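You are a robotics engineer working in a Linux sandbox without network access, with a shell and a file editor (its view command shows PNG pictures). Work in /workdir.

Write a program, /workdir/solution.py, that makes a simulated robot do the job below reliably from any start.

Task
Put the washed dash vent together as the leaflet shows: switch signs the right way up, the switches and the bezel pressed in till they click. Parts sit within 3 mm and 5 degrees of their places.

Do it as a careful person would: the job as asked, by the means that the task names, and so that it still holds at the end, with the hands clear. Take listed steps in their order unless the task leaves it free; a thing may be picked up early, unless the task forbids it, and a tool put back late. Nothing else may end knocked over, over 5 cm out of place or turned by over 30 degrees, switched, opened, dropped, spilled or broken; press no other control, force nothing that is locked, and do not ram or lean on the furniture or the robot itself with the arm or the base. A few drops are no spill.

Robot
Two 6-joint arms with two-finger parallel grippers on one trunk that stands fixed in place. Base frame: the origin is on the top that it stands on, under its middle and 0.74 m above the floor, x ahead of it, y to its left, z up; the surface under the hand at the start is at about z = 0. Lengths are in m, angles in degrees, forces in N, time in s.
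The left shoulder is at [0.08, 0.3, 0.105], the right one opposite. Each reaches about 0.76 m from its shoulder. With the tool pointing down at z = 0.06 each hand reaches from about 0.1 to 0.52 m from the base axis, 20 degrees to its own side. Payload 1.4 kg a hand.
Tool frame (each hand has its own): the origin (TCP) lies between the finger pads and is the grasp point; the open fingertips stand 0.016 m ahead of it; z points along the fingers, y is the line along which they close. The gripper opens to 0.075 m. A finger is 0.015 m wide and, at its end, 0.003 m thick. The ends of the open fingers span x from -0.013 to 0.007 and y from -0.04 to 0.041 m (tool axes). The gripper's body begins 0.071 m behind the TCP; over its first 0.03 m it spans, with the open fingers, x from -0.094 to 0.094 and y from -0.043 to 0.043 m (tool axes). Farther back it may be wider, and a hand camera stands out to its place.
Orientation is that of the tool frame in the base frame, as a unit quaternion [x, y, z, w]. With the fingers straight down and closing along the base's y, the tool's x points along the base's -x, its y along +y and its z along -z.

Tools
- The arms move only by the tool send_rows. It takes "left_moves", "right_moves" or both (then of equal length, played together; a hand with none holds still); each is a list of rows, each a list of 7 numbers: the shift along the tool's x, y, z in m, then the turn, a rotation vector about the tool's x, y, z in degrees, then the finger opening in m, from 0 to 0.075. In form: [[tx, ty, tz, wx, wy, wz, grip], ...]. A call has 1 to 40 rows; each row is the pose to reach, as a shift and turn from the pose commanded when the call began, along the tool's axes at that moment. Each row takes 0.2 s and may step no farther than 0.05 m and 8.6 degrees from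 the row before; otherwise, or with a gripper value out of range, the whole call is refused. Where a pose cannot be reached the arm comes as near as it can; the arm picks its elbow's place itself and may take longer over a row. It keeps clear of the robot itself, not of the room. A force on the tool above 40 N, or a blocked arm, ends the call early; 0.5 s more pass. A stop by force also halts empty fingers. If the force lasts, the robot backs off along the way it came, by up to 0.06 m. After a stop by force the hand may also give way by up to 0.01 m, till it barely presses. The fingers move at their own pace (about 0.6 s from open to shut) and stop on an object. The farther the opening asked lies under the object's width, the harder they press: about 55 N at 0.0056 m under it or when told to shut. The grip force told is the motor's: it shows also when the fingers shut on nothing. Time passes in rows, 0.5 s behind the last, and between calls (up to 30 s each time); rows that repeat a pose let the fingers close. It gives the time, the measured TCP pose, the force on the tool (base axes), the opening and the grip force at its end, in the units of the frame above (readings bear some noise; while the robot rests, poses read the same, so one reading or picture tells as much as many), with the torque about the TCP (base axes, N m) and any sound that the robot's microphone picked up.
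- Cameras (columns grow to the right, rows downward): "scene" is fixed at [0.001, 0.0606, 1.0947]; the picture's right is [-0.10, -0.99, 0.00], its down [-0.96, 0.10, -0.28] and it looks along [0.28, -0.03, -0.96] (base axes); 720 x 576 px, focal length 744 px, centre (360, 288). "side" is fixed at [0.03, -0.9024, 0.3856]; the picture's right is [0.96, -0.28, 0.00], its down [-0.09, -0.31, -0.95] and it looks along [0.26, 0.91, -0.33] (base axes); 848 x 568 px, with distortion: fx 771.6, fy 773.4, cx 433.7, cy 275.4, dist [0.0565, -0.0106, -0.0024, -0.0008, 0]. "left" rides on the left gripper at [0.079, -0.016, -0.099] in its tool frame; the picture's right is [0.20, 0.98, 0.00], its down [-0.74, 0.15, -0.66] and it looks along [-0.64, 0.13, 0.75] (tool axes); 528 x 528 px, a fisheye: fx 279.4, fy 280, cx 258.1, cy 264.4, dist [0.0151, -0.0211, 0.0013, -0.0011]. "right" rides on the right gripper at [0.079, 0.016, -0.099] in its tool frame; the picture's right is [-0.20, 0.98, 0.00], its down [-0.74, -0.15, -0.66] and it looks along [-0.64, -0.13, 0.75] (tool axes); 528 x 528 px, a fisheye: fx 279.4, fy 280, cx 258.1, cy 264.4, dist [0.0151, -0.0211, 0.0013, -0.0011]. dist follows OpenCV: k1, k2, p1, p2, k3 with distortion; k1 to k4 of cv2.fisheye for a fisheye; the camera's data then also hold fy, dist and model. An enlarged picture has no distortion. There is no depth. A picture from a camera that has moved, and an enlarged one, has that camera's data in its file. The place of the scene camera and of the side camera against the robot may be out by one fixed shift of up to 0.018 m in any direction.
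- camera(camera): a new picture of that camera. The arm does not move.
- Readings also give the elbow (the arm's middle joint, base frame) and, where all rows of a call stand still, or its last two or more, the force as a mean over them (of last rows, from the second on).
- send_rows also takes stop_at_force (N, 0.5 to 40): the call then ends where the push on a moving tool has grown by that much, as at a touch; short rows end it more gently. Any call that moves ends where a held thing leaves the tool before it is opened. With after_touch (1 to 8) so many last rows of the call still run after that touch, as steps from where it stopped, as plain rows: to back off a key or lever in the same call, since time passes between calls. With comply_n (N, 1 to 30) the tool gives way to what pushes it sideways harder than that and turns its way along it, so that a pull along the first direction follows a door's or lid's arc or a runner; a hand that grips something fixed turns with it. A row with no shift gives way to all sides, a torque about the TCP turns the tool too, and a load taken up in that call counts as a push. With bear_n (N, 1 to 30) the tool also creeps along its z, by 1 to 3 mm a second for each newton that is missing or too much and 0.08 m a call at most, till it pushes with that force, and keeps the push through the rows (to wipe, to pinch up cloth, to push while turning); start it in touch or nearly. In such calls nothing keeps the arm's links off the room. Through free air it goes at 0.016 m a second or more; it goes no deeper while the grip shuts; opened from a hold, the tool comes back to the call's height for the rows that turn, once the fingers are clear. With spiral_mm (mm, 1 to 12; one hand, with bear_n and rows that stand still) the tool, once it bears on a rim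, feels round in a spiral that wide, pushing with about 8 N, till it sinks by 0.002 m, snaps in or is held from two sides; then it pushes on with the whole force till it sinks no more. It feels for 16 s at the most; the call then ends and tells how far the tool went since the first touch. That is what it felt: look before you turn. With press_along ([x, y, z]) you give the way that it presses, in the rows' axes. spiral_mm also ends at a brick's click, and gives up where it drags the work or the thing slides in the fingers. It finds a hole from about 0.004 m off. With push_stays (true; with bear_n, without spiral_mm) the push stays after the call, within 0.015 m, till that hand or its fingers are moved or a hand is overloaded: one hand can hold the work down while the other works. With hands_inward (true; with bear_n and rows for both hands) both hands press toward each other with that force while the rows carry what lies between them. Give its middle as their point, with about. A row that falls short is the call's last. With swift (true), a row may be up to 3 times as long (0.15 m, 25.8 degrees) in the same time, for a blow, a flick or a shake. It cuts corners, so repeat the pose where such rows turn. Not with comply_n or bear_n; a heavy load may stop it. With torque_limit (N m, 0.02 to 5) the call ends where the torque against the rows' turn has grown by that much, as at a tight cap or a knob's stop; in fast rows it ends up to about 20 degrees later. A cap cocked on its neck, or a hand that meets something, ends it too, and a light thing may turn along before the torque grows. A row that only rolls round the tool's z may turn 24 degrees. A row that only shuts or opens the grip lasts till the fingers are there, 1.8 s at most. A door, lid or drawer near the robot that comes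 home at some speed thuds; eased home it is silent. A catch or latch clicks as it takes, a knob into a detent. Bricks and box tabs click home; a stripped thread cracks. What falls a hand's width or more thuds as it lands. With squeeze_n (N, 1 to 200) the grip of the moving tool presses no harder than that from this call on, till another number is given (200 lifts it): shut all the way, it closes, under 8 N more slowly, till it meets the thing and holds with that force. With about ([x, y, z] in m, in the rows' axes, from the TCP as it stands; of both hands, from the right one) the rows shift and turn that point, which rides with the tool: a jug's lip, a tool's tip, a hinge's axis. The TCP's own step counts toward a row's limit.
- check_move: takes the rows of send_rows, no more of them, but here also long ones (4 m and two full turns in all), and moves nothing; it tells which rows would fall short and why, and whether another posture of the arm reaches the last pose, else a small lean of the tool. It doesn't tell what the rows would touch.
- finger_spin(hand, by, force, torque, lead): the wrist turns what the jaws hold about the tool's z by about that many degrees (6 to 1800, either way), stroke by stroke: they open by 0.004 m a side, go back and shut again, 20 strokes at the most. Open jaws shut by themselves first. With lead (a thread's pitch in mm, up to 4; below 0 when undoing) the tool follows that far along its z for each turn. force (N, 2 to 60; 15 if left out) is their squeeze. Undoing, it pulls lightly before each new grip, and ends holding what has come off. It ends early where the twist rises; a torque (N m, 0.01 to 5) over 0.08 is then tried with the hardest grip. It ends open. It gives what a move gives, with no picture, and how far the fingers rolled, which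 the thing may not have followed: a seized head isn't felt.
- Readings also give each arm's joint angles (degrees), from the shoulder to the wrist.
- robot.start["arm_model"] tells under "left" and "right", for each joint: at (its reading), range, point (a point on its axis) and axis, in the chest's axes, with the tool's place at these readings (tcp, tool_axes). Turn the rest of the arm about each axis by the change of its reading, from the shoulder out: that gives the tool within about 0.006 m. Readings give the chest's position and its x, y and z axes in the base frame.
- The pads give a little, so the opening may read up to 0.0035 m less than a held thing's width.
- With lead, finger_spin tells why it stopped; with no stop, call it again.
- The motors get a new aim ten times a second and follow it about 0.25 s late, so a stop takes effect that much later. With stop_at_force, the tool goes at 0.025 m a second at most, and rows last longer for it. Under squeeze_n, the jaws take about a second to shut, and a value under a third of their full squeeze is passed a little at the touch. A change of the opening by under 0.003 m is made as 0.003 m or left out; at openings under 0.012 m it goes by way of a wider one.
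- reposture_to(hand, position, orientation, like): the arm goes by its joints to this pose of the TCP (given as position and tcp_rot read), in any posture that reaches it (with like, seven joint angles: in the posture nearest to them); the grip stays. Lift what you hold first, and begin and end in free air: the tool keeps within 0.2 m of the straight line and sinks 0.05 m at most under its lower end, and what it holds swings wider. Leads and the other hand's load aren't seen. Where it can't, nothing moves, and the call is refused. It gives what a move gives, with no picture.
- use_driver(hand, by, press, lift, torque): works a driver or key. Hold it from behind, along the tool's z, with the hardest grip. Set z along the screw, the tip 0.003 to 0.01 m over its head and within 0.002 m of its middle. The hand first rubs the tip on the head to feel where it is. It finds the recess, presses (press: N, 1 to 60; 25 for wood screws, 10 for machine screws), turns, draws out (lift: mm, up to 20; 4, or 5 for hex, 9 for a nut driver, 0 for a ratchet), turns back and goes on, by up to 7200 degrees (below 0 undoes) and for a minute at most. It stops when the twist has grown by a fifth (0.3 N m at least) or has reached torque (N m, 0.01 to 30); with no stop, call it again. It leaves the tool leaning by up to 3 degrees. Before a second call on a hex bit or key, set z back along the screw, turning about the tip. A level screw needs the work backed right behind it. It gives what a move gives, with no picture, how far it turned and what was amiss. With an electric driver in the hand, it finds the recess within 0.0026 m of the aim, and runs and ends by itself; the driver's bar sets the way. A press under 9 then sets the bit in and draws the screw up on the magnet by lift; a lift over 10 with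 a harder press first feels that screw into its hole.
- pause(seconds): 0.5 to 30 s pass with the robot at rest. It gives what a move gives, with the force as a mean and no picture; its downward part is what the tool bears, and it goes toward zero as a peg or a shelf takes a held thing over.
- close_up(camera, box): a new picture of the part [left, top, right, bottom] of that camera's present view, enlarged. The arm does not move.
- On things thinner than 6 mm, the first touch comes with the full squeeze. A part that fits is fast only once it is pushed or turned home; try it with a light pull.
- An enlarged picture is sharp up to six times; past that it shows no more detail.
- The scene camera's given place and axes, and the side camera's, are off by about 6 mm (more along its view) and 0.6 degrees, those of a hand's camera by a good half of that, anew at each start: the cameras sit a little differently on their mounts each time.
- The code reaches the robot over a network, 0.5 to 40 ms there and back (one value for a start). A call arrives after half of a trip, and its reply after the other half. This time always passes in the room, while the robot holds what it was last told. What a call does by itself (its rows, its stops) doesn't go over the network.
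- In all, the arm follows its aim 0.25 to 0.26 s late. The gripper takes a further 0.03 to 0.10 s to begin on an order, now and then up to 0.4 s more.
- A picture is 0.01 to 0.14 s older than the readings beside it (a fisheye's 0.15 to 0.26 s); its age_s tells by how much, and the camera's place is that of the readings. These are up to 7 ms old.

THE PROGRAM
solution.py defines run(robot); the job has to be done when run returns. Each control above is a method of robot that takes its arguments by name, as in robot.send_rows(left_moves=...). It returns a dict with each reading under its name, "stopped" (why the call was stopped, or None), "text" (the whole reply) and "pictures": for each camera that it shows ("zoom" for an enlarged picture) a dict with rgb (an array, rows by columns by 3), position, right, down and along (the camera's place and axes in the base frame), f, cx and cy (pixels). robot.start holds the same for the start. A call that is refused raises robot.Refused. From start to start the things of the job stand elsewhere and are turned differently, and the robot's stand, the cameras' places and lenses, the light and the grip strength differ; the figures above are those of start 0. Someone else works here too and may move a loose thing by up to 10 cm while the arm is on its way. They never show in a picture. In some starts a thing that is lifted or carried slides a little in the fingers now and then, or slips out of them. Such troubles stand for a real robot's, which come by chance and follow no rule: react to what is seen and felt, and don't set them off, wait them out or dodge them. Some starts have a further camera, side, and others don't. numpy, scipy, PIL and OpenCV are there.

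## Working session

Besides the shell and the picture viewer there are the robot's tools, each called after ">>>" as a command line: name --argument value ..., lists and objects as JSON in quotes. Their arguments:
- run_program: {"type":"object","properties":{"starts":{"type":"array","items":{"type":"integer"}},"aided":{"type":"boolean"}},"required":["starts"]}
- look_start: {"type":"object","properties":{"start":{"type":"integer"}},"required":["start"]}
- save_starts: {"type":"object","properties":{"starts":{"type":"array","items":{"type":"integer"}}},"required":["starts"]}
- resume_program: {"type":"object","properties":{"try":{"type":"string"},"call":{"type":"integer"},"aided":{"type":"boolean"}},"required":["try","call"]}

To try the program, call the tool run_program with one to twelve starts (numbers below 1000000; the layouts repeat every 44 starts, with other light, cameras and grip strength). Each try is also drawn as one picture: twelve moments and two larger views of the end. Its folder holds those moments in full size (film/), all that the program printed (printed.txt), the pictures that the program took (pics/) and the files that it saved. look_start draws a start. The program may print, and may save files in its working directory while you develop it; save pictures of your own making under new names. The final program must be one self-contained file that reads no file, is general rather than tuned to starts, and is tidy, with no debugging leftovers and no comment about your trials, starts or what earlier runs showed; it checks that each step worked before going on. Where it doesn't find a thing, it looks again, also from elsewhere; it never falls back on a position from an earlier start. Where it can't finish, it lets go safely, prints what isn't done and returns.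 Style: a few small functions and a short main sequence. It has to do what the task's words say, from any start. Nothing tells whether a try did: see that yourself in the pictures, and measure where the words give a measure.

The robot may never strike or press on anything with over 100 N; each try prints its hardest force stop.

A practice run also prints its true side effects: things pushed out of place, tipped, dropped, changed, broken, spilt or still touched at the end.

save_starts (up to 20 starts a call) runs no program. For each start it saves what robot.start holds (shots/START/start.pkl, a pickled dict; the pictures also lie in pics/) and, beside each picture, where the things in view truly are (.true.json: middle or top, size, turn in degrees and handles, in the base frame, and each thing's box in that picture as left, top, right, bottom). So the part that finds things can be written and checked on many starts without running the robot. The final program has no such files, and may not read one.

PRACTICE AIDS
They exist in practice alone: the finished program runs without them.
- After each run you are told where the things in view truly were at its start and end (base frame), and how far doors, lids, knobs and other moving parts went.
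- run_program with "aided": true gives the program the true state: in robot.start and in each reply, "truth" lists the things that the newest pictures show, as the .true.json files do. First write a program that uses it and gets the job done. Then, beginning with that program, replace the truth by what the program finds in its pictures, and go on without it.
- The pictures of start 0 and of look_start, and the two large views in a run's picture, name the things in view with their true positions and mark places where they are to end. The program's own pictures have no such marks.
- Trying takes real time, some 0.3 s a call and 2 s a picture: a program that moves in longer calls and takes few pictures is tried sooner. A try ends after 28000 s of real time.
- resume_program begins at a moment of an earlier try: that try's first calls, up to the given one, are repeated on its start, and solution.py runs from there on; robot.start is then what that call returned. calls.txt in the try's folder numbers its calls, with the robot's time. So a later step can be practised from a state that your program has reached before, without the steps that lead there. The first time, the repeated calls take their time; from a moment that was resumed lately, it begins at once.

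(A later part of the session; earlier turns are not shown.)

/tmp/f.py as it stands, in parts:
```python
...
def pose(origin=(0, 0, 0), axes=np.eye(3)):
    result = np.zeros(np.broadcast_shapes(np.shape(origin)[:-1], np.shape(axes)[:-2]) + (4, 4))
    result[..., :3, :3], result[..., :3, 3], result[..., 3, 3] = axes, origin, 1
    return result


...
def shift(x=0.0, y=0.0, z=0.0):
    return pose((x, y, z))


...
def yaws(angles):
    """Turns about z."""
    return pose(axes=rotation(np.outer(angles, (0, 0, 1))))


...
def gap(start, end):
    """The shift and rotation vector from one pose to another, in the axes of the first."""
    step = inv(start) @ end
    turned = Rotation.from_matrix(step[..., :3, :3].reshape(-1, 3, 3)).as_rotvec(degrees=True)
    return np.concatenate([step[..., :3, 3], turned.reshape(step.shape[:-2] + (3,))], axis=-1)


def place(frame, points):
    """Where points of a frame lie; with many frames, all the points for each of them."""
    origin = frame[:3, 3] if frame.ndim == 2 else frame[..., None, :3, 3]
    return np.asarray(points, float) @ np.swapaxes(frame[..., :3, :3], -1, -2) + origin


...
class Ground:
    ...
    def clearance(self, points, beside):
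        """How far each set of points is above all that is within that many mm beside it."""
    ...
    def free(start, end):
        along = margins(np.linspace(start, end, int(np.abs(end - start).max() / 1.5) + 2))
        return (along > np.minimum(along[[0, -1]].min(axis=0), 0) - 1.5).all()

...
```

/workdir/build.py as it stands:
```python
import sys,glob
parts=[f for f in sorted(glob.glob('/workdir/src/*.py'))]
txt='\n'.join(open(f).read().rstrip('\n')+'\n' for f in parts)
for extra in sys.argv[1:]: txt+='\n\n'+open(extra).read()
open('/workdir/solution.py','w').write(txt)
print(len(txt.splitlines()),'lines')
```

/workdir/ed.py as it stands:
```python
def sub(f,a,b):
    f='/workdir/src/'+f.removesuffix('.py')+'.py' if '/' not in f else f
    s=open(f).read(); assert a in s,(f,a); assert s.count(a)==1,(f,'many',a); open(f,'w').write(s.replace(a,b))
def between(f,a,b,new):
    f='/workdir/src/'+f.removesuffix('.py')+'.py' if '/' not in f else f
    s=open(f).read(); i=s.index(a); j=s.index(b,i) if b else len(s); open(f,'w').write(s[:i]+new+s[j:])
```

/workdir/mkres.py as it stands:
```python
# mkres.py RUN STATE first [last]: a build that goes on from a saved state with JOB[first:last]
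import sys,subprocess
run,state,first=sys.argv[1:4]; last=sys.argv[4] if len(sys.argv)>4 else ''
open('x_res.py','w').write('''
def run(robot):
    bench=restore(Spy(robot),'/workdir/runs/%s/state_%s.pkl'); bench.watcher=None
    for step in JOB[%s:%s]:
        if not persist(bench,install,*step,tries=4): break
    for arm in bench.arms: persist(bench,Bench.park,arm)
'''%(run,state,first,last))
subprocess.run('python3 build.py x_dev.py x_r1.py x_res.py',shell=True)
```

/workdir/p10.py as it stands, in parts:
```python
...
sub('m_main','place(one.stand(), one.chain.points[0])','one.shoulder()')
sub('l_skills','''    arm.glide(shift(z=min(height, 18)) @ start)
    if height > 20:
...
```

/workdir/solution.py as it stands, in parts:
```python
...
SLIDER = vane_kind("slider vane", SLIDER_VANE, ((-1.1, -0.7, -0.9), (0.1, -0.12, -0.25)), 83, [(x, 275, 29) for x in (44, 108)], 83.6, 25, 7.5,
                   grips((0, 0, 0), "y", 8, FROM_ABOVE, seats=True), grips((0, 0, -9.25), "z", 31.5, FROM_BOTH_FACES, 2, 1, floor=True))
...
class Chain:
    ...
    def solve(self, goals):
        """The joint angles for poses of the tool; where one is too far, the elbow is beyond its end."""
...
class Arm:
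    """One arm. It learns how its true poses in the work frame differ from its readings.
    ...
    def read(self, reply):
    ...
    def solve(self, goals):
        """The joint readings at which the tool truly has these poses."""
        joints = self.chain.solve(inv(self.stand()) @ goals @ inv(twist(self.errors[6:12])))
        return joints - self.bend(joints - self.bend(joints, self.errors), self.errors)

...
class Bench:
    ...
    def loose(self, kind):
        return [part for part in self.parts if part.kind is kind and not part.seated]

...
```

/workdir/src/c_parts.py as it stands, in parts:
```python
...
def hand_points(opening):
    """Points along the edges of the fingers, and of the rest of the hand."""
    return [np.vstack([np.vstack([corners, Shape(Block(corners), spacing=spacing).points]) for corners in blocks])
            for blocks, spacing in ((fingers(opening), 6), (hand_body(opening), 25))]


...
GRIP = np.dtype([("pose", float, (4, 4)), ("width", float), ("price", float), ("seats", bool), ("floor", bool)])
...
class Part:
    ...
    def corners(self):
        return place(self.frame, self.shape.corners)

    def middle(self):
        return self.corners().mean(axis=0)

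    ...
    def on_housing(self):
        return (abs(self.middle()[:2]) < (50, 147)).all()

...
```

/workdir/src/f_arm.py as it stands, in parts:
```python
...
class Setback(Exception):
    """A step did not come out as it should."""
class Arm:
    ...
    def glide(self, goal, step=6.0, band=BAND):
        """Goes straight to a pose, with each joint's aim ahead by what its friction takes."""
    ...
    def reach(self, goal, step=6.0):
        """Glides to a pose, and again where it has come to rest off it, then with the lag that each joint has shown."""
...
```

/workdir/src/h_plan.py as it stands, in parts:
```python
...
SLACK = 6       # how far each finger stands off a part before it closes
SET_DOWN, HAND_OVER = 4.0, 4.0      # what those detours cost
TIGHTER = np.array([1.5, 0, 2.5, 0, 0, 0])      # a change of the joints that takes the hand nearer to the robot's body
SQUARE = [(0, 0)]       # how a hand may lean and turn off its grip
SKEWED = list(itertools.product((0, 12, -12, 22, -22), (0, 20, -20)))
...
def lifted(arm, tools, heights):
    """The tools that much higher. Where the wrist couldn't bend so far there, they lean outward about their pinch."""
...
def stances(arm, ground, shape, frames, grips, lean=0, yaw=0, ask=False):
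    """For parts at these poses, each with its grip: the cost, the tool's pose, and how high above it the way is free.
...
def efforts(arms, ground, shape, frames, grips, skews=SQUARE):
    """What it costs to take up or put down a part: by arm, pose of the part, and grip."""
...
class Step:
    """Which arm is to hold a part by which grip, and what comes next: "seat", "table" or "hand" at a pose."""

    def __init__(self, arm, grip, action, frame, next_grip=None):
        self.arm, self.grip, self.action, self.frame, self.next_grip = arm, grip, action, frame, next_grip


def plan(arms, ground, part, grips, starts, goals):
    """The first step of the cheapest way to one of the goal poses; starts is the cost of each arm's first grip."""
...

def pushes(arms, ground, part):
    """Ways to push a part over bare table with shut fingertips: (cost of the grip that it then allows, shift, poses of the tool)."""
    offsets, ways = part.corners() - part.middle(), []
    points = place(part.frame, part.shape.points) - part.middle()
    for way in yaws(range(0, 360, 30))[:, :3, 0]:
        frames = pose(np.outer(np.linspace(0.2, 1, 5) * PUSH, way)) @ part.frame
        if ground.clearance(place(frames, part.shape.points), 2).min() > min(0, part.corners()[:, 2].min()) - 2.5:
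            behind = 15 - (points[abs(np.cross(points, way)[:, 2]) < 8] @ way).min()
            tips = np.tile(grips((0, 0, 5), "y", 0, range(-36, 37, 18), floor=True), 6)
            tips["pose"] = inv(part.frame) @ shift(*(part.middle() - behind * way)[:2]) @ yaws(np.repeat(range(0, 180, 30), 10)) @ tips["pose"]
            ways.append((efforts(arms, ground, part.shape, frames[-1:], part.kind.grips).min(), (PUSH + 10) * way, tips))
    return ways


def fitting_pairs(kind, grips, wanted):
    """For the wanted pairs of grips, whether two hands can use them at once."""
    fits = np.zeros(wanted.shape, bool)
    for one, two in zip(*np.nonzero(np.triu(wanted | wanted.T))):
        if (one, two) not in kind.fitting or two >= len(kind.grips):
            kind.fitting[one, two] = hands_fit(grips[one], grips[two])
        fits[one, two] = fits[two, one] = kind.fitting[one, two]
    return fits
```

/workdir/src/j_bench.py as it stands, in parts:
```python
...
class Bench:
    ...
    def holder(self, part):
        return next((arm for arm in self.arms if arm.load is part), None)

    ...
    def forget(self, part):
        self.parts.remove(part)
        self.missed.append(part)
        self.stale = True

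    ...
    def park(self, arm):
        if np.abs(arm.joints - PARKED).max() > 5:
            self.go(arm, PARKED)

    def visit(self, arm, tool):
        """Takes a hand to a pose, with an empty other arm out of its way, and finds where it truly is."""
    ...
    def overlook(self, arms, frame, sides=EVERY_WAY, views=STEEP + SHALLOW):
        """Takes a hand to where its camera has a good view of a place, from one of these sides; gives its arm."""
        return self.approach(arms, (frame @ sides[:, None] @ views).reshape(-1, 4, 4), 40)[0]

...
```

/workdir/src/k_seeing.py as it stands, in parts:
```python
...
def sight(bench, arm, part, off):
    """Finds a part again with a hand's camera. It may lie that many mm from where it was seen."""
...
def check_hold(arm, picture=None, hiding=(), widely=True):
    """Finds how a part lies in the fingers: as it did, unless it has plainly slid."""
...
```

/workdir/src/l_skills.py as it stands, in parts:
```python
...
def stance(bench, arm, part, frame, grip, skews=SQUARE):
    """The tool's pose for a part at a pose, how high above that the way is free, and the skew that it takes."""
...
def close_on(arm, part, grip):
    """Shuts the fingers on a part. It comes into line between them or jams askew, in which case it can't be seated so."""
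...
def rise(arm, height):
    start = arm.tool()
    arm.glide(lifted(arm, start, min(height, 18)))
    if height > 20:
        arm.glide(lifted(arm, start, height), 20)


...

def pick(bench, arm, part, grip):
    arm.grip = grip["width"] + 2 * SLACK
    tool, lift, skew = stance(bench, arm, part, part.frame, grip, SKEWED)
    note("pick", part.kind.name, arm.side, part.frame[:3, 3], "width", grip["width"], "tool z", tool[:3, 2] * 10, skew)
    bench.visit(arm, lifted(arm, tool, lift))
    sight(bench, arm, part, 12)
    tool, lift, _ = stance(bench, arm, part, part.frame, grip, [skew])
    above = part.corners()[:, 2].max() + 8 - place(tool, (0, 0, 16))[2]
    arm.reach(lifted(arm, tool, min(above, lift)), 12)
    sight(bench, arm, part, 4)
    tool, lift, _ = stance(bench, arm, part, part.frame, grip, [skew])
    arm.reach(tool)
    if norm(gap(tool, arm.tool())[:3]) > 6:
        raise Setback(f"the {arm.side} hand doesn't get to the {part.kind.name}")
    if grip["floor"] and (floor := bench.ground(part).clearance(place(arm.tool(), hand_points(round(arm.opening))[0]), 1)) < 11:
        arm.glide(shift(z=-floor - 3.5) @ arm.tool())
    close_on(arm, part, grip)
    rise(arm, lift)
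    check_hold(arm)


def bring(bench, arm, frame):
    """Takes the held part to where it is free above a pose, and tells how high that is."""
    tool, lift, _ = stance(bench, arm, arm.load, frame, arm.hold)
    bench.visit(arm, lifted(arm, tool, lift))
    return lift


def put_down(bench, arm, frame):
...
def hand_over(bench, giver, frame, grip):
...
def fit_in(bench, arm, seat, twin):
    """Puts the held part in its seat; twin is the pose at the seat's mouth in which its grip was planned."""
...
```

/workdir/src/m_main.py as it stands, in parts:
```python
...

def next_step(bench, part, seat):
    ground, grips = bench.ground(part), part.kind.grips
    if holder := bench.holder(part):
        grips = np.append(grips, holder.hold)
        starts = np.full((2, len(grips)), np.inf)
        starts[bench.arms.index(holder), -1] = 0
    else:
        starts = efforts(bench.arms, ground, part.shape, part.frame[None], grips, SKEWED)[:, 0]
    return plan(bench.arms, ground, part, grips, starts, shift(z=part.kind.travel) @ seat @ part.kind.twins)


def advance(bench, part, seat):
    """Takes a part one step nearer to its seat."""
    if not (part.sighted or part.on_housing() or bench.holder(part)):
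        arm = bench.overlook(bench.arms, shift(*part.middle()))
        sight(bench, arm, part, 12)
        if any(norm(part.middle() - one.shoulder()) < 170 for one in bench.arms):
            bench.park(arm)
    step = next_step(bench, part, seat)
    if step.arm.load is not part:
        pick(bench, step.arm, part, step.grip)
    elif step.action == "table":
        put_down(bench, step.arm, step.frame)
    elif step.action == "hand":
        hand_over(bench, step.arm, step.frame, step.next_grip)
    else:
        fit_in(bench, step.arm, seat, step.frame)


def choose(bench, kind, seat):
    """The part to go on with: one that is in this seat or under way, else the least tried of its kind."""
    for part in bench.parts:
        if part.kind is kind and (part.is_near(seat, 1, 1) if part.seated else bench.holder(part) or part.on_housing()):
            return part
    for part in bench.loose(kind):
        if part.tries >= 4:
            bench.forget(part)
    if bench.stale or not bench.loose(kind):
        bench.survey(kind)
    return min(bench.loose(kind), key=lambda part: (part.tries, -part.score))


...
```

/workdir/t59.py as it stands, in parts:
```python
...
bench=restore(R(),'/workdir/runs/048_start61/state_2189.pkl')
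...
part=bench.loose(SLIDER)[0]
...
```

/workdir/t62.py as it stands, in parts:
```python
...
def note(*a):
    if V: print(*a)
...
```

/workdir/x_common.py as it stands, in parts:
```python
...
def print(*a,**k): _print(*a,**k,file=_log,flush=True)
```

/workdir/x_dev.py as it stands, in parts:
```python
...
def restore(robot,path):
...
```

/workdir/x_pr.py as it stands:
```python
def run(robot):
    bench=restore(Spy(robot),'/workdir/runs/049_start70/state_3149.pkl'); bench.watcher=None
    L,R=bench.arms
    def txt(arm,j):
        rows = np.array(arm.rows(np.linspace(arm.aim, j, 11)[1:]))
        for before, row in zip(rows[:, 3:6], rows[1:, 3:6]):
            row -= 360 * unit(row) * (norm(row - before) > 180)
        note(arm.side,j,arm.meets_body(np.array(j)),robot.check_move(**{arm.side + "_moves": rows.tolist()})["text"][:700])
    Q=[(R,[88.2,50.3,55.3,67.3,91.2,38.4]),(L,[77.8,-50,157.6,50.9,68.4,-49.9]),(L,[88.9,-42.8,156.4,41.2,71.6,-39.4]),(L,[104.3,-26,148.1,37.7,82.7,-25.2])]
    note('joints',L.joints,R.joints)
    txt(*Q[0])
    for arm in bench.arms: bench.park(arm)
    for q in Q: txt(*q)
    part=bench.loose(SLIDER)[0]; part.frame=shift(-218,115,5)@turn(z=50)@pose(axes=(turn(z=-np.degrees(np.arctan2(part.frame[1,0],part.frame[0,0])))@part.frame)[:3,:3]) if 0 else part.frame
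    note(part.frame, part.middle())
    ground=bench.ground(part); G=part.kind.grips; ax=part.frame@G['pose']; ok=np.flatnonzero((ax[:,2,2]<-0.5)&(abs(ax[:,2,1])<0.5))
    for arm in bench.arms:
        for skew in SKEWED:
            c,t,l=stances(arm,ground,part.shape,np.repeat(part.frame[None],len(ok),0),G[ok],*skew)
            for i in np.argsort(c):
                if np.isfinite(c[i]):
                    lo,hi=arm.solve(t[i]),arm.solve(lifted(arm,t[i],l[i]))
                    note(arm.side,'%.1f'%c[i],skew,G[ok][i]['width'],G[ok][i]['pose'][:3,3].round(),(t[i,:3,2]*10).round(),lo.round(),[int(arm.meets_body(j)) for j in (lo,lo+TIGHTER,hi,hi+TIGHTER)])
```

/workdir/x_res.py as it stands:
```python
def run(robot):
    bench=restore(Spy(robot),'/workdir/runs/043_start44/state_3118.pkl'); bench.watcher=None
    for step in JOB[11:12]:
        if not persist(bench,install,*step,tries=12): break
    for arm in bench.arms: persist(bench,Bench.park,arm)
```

```bash
cd /workdir && cat > p13.py <<'EOF'
from ed import *
between('h_plan','def pushes(','def fitting_pairs','''def pushes(arms, ground, part):
    """Ways to push a part over bare table: poses of the fingertips behind it, where it ends, and what a grip costs there."""
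    points, tips = place(part.frame, part.shape.points) - part.middle(), grips((0, 0, 5), "y", 0, range(-36, 37, 18), floor=True)
    for way in yaws(range(0, 360, 30))[:, :3, 0]:
        frames = pose(np.outer(np.linspace(0.2, 1, 5) * PUSH, way)) @ part.frame
        if ground.clearance(place(frames, part.shape.points), 2).min() > min(0, part.corners()[:, 2].min()) - 2.5:
            behind = part.middle() + way * ((points[abs(np.cross(points, way)[:, 2]) < 8] @ way).min() - 16)
            cost = efforts(arms, ground, part.shape, frames[-1:], part.kind.grips).min()
            for yaw, tip in itertools.product(yaws(range(0, 180, 30)), tips):
                yield np.array((inv(part.frame) @ shift(*behind[:2]) @ yaw @ tip["pose"], *tip.tolist()[1:]), GRIP), frames[-1], cost


def plan_push(arms, ground, with_part, part, limit):
    """The cheapest push that takes a part to where it can be gripped, if one costs less than the limit."""
    if ways := list(pushes(arms, ground, part)):
        tips, ends, after = map(np.array, zip(*ways))
        rows = np.arange(len(ways))
        for ask in (False, True):
            costs = after[rows] + [np.maximum(stances(arm, with_part, part.shape, part.frame[None].repeat(len(rows), 0), tips[rows], ask=ask)[0],
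                                              stances(arm, ground, part.shape, ends[rows], tips[rows], ask=ask)[0]) for arm in arms]
            note("  pushes", len(ways), np.sort(costs.min(axis=0))[:60:6])
            order = costs.min(axis=0).argsort()[:60]
            rows, costs = rows[order], costs[:, order]
        if costs.min() < limit:
            return Step(arms[costs[:, 0].argmin()], tips[rows[0]], "push", ends[rows[0]])


''')
sub('h_plan','''SET_DOWN, HAND_OVER = 4.0, 4.0      # what those detours cost
''','''PUSH = 60       # how far a part is pushed where no hand gets round it
SET_DOWN, HAND_OVER = 4.0, 4.0      # what those detours cost
AWKWARD = 18.0      # a vane is pushed rather than taken by a grip that costs more
''')
sub('h_plan','''and what comes next: "seat", "table" or "hand" at a pose."""''','''and what comes next: "seat", "table", "hand" or "push" to a pose."""''')
between('l_skills','def pick(','def bring(','''def come_to(bench, arm, part, grip):
    """Brings a hand's open fingers to a grip on a lying part, and tells how high above that the way is free."""
    arm.grip = grip["width"] + 2 * SLACK
    tool, lift, skew = stance(bench, arm, part, part.frame, grip, SKEWED)
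    note("pick", part.kind.name, arm.side, part.frame[:3, 3], "width", grip["width"], "tool z", tool[:3, 2] * 10, skew)
    bench.visit(arm, lifted(arm, tool, lift))
    sight(bench, arm, part, 12)
    tool, lift, _ = stance(bench, arm, part, part.frame, grip, [skew])
    above = part.corners()[:, 2].max() + 8 - place(tool, (0, 0, 16))[2]
    arm.reach(lifted(arm, tool, min(above, lift)), 12)
    sight(bench, arm, part, 4)
    tool, lift, _ = stance(bench, arm, part, part.frame, grip, [skew])
    arm.reach(tool)
    if norm(gap(tool, arm.tool())[:3]) > 6:
        raise Setback(f"the {arm.side} hand doesn't get to the {part.kind.name}")
    if grip["floor"] and (floor := bench.ground(part).clearance(place(arm.tool(), hand_points(round(arm.opening))[0]), 1)) < 11:
        arm.glide(shift(z=-floor - 3.5) @ arm.tool())
    return lift


def pick(bench, arm, part, grip):
    lift = come_to(bench, arm, part, grip)
    close_on(arm, part, grip)
    rise(arm, lift)
    check_hold(arm)


def push(bench, arm, part, grip, end):
    way = end[:3, 3] - part.frame[:3, 3]
    lift = come_to(bench, arm, part, grip)
    note("push", way)
    part.frame, part.sighted = pose(0.85 * way) @ part.frame, False
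    arm.glide(pose(way - (0, 0, 3)) @ arm.tool(), 3)
    rise(arm, lift)


''')
between('m_main','def next_step(','def choose(','''def next_step(bench, part, seat):
    ground, grips = bench.ground(part), part.kind.grips
    if holder := bench.holder(part):
        grips = np.append(grips, holder.hold)
        starts = np.full((2, len(grips)), np.inf)
        starts[bench.arms.index(holder), -1] = 0
    else:
        starts = efforts(bench.arms, ground, part.shape, part.frame[None], grips, SKEWED)[:, 0]
        if starts.min() >= (AWKWARD if part.kind.name.endswith("vane") else np.inf) and not part.on_housing():
            note("  awkward %.1f" % starts.min())
            if step := plan_push(bench.arms, ground, bench.ground(), part, starts.min()):
                return step
            if np.isinf(starts.min()):
                bench.forget(part)
    return plan(bench.arms, ground, part, grips, starts, shift(z=part.kind.travel) @ seat @ part.kind.twins)


def advance(bench, part, seat):
    """Takes a part one step nearer to its seat."""
    if not (part.on_housing() or bench.holder(part)):
        if not part.sighted:
            sight(bench, bench.overlook(bench.arms, shift(*part.middle())), part, 12)
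        for arm in bench.arms if place(inv(bench.base), part.middle())[0] < 200 else ():
            bench.park(arm)
    step = next_step(bench, part, seat)
    if step.action == "push":
        push(bench, step.arm, part, step.grip, step.frame)
    elif step.arm.load is not part:
        pick(bench, step.arm, part, step.grip)
    elif step.action == "table":
        put_down(bench, step.arm, step.frame)
    elif step.action == "hand":
        hand_over(bench, step.arm, step.frame, step.next_grip)
    else:
        fit_in(bench, step.arm, seat, step.frame)


''')
EOF
cp -r src bak/src_pre13; python3 p13.py; cat t59.py; cat x_r1.py; ls runs/049_start70 | head -40; grep -n "3149\|^.*state" runs/049_start70/printed.txt | head
```

```text
import sys; sys.argv=['x']
exec(open('solution.py').read().replace("sys.stderr=_log",""))
class R: 
    start={}; Refused=Exception
bench=restore(R(),'/workdir/runs/048_start61/state_2189.pkl')
Arm.meets_body=lambda s,p: False
part=bench.loose(SLIDER)[0]
print(part.frame, bench.leaflet, place(inv(bench.leaflet),part.middle()))
print('base',bench.base)
ground=bench.ground(part); G=part.kind.grips
nolf=Ground(bench.fixed[:2]+[(p.shape,p.frame) for p in bench.lying(part)])
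for name,gr in (('all',ground),('no leaflet',nolf)):
  for arm in bench.arms:
    out=[]
    for skew in SKEWED:
        c,t,l=stances(arm,gr,part.shape,np.repeat(part.frame[None],len(G),0),G,*skew)
        ax=(part.frame@G['pose'])
        for i in np.flatnonzero(np.isfinite(c)):
            if ax[i,2,2]<-0.5 and abs(ax[i,2,1])<0.5:
                tips,body=(place(t[i],p) for p in hand_points(round(G[i]['width']+12)))
                out.append((c[i],skew,G[i]['width'],G[i]['pose'][:3,3].round(),t[i,:3,2].round(2),arm.solve(t[i]).round(),l[i],'body cl',[round(float(ground.clearance(body,b)),1) for b in (0,2,4)],'arm',arm_clear(arm,ground,arm.solve(t[i])).round()))
    out.sort(key=lambda o:o[0]); print(name,arm.side,len(out))
    for o in out[:10]: print('  %.1f'%o[0],*o[1:])
import collections
for arm in bench.arms:
    tools,tilts=levelled(part.frame@G['pose'],0,0)
    for i in range(len(G)):
        ax=part.frame@G['pose'][i]
        if not(ax[2,2]<-0.5 and abs(ax[2,1])<0.5): continue
        j=arm.solve(tools[i]); st=strain(arm,j)
        if not np.isfinite(st): continue
        tips,body=(place(tools[i],p) for p in hand_points(round(G[i]['width']+12)))
        c,t,l=stances(arm,ground,part.shape,part.frame[None],G[i:i+1])
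        ja=arm.solve(shift(z=l[0])@t[0])
        print(arm.side,G[i]['width'],G[i]['pose'][:3,3].round(),tools[i,:3,2].round(2)*10,j.round(),'strain %.1f'%st,'tips %.1f/%.1f'%(ground.clearance(tips,2),nolf.clearance(tips,2)),'body %.1f/%.1f'%(ground.clearance(body,4),nolf.clearance(body,4)),'arm %.0f'%arm_clear(arm,ground,j),'lift %.0f'%l[0],'above %.1f'%strain(arm,ja),ja.round())
_run=run; _persist=persist
def persist(bench,action,*a,**k):
    r=_persist(bench,action,*a,**k)
    if action is install: note('done' if r else 'FAILED',a[0].name,a[1][:2,3],'real %.0f'%(time.time()-_t0)); keep(bench)
    return r
def run(robot): _run(Spy(robot))
calls.txt
film
film.png
log.txt
pics
printed.txt
s001_sight.jpg
s001_sight.pkl
s002_sight.jpg
s002_sight.pkl
s003_hold.jpg
s003_hold.pkl
s004_hold.jpg
s004_hold.pkl
s005_across.jpg
s005_across.pkl
s006_hold.jpg
s006_hold.pkl
s007_across.jpg
s007_across.pkl
s008_hold.jpg
s008_hold.pkl
s009_across.jpg
s009_across.pkl
s010_inspect.jpg
s010_inspect.pkl
s011_sight.jpg
s011_sight.pkl
s012_sight.jpg
s012_sight.pkl
s013_hold.jpg
s013_hold.pkl
s014_hold.jpg
s014_hold.pkl
s015_across.jpg
s015_across.pkl
s016_hold.jpg
s016_hold.pkl
s017_across.jpg
s017_across.pkl
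```

```bash
cd /workdir && python3 build.py x_dev.py x_r1.py && ls runs/049_start70/state* runs/049_start67/state* && cat > t63.py <<'EOF'
import sys; sys.argv=['x']
exec(open('solution.py').read().replace("sys.stderr=_log",""))
class R: 
    start={}; Refused=Exception
bench=restore(R(),'/workdir/runs/049_start70/state_3149.pkl')
Arm.meets_body=lambda s,p: False
note=print
for part in bench.loose(SLIDER):
    print(part.frame.round(2), place(inv(bench.base),part.middle()), part.sighted)
    t=time.time()
    s=plan_push(bench.arms,bench.ground(part),bench.ground(),part,np.inf)
    print(time.time()-t)
    if s:
        tool=part.frame@s.grip['pose']
        print(s.arm.side, (inv(bench.base)@tool).round(2), s.frame[:3,3]-part.frame[:3,3], s.arm.solve(tool))
EOF
python3 t63.py
```

```text
2089 lines
runs/049_start67/state_1477.pkl
runs/049_start67/state_1852.pkl
runs/049_start67/state_2344.pkl
runs/049_start67/state_2402.pkl
runs/049_start67/state_2482.pkl
runs/049_start67/state_2664.pkl
runs/049_start67/state_3411.pkl
runs/049_start67/state_4342.pkl
runs/049_start67/state_4815.pkl
runs/049_start67/state_5284.pkl
runs/049_start67/state_5385.pkl
runs/049_start67/state_5959.pkl
runs/049_start67/state_6494.pkl
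runs/049_start67/state_6549.pkl
runs/049_start67/state_844.pkl
runs/049_start70/state_1051.pkl
runs/049_start70/state_1866.pkl
runs/049_start70/state_2365.pkl
runs/049_start70/state_3022.pkl
runs/049_start70/state_3149.pkl
runs/049_start70/state_4042.pkl
[[   0.7   -0.1    0.8 -214.9]
 [   0.8    0.1   -0.7  115.9]
 [   0.     1.     0.1    7.1]
 [   0.     0.     0.     1. ]] [ 43.7 141.    6.3] True
  pushes 660 [16.2 22.2 27.8 31.8 37.3 50.5 63.3 67.  69.3 78.7]
  pushes 660 [16.2 22.2 27.8 31.8 37.3 50.5 63.3 67.  69.3 78.7]
0.5052752494812012
left [[ -0.8   0.5  -0.3  27.9]
 [  0.5   0.9   0.2 172.4]
 [  0.3   0.   -0.9  15.5]
 [  0.    0.    0.    1. ]] [ 30. -52.   0.] [ 77.5 -11.  145.1  54.7  77.1  45.2]
```

```bash
cd /workdir && python3 mkres.py 049_start70 3149 5 6
```

```text
2097 lines
```

>>> resume_program --try "runs/049_start70" --call 3149 --aided true

```text
start 70: the program ran to its end; ended at 725 s after 950 calls; force stops 0; side effects: none; picture: runs/051_start70/film.png
truly, at the start (base frame, m): short vane middle [0.24, -0.245, 0.016], turned -90.0 degrees; short vane middle [0.272, -0.245, 0.016], turned -90.0 degrees; short vane middle [0.304, -0.245, 0.016], turned -90.0 degrees; short vane middle [0.336, -0.245, 0.016], turned -90.0 degrees; long vane middle [0.25, 0.305, 0.017], turned -90.0 degrees; long vane middle [0.282, 0.305, 0.017], turned -90.0 degrees; long vane middle [0.346, 0.305, 0.017], turned -90.0 degrees; long vane middle [0.41, 0.305, 0.017], turned -90.0 degrees; slider vane middle [0.046, 0.148, 0.004], turned 50.0 degrees; slider vane middle [0.489, 0.302, 0.004], turned -86.0 degrees; vent thumbwheel middle [0.449, -0.344, 0.015], turned -115.0 degrees; vent thumbwheel middle [0.088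, -0.118, 0.015], turned -177.0 degrees; hazard switch middle [0.597, -0.154, 0.014], turned -2.0 degrees; demister switch middle [0.394, -0.372, 0.014], turned 92.0 degrees; lock switch middle [0.435, -0.193, 0.016], turned -90.0 degrees; vent bezel middle [0.434, 0.044, 0.009], turned -81.0 degrees
truly, at the end (base frame, m): short vane middle [0.27, 0.116, 0.031], turned -180.0 degrees; short vane middle [0.271, 0.078, 0.031], turned 180.0 degrees; short vane middle [0.269, -0.056, 0.031], turned 180.0 degrees; short vane middle [0.27, -0.018, 0.031], turned 0.0 degrees; long vane middle [0.25, 0.305, 0.017], turned -90.0 degrees; long vane middle [0.282, 0.305, 0.017], turned -90.0 degrees; long vane middle [0.346, 0.305, 0.017], turned -90.0 degrees; long vane middle [0.41, 0.305, 0.017], turned -90.0 degrees; slider vane middle [0.27, -0.037, 0.063], turned 90.0 degrees; slider vane middle [0.27, 0.097, 0.063], turned 90.0 degrees; vent thumbwheel middle [0.449, -0.344, 0.015], turned -115.0 degrees; vent thumbwheel middle [0.088, -0.118, 0.015], turned -177.0 degrees; hazard switch middle [0.597, -0.154, 0.014], turned -2.0 degrees; demister switch middle [0.394, -0.372, 0.014], turned 92.0 degrees; lock switch middle [0.435, -0.193, 0.016], turned -90.0 degrees; vent bezel middle [0.434, 0.044, 0.009], turned -81.0 degrees
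setback: the slider vane is not where it was
```

```bash
cd /workdir && grep -v "reach\|examine" runs/051_start70/log.txt | cut -c1-190 | head -50
```

```text
 484.9   awkward 49.6
 484.9   pushes 660 [14.7 20.7 26.7 30.3 35.3 47.1 62.9 66.  68.5 78.8]
 484.9   pushes 660 [17.8 27.3 56.9 68.1 84.   inf  inf  inf  inf  inf]
 484.9 pick slider vane right [-214.9  115.9    7.1] width 0.0 tool z [-3.1 -0.  -9.5] (0, 0)
 499.8   locate right 0.84 0.82 463 [-0.2 -0.5  0.2  0.1 -0.1  0.1]
 499.8   sight any 0.65 0.62 first 0.64 0.61
 499.8   sight slider vane 0.64 0.61 181 [-2.9 -2.7 -1.8 -0.4  0.5 -2.5] TRUE [-224.  118.    4.] err [-0.8  1.2  0.2] tilt 83/83 yaw 50
         [s001_sight]
 504.1   sight slider vane 0.60 0.55 84 [-0.8 -0.6  1.8 -0.4 -1.9 -0.1] TRUE [-224.  118.    4.] err [-1.3  0.8  2. ] tilt 83/83 yaw 50
         [s002_sight]
 506.6 push [60.  0.  0.]
 533.8   locate left 0.85 0.84 500 [ 0.1 -0.4  0.2  0.1 -0.  -0. ]
 533.8   sight any 0.69 0.51 first 0.25 0.22
 533.8   sight slider vane 0.69 0.51 335 [-4.   3.3  2.9 -3.4 19.4  4.1] TRUE [-185.  116.    4.] err [5.1 3.4 4.3] tilt 83/79 yaw 68
         [s003_sight]
 544.9   awkward 20.9
 544.9   pushes 720 [13.  14.9 16.6 17.8 19.3 20.9 23.7 28.3 33.9 37.1]
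 544.9   pushes 720 [13.  15.1 17.9 20.9 36.1  inf  inf  inf  inf  inf]
 544.9 pick slider vane left [-171.5  115.9   10. ] width 0.0 tool z [-3.1  0.  -9.5] (0, 0)
 557.1   locate left 0.86 0.83 500 [ 0.4 -0.3 -0.   0.   0.1  0.1]
 557.1   sight any 0.65 0.55 first 0.57 0.47
 557.1   sight slider vane 0.57 0.47 293 [-6.8 -5.5  0.   1.6  0.5 -1.4] TRUE [-185.  116.    4.] err [-1.8 -2.1  4.6] tilt 83/81 yaw 68
         [s004_sight]
 560.1   sight slider vane 0.65 0.59 192 [-0.7 -1.   0.2  1.   0.  -0.4] TRUE [-185.  116.    4.] err [-2.5 -3.2  5. ] tilt 83/82 yaw 68
         [s005_sight]
 563.8 push [30. 52.  0.]
 575.2   locate left 0.81 0.79 500 [-1.8 -1.4 -0.8  0.4 -0.6  0. ]
 575.2   sight any 0.25 0.23 first 0.18 0.16
 575.2   sight slider vane 0.25 0.23 330 [ -8.9  -3.6  19.5 -88.4   8.7   9.4] TRUE [-168.  129.    4.] err [ 6.5 20.4 16.6] tilt 83/6 yaw 91
         [s006_sight]
 575.2 SETBACK Setback('the slider vane is not where it was') [('persist', 1978), ('install', 1945), ('advance', 1908), ('sight', 1541)]
 585.2 survey [('beze', 164, 14, 17, 0.81), ('slid', -159, 129, 5, 0.74), ('haza', 327, -184, 28, 0.77), ('demi', 124, -403, 28, 0.8), ('lock', 165, -223, 30, 1.57), ('long', -20, 275, 29, 1
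 609.2   locate left 0.91 0.90 500 [ 0.1 -0.1 -0.1  0.   0.  -0. ]
 609.2   sight any 0.76 0.71 first 0.75 0.66
 609.2   sight slider vane 0.76 0.71 339 [ 0.2  0.2 -1.5  1.2  0.9 -1. ] TRUE [-168.  129.    4.] err [ 0.2  0.4 -0.5] tilt 83/81 yaw 91
         [s007_sight]
 619.7 plan slider vane cost 16.5 first 11.0
 619.7 pick slider vane left [-158.7  129.6    5. ] width 25.0 tool z [-0.   1.6 -9.9] (0, 0)
 636.1   locate left 0.94 0.93 500 [-0.2  0.2  0.2  0.   0.   0.1]
 636.1   sight any 0.69 0.58 first 0.65 0.62
 636.1   sight slider vane 0.65 0.62 303 [-0.7 -0.4 -1.2 -1.9 -0.6 -0.9] TRUE [-168.  129.    4.] err [-0.5  0.1 -0.7] tilt 83/79 yaw 91
         [s008_sight]
 639.4   sight slider vane 0.59 0.57 292 [-0.1  0.2 -0.2  1.1 -0.9  1.2] TRUE [-168.  129.    4.] err [-0.6  0.5  1.9] tilt 83/80 yaw 91
         [s009_sight]
 643.0   closed 23.8 of 25.0
 645.7   hold 0.72 0.71 231 [-1.7  0.   0.2 -0.5  0.9  0.6] op 23.8 TRUE [-169.  127.   73.] err [1.  0.3 1.7] tilt 82/89 yaw 89
         [s010_hold]
 645.7 plan slider vane cost 5.3 first 0.0
 645.7 hand over slider vane from left
 652.5   locate left 0.92 0.90 500 [-1.   1.  -0.2 -0.2 -0.2  0.1]
```

```bash
cd /workdir && python3 build.py x_dev.py x_r1.py && cp -r src bak/src_052
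```

```text
2089 lines
```

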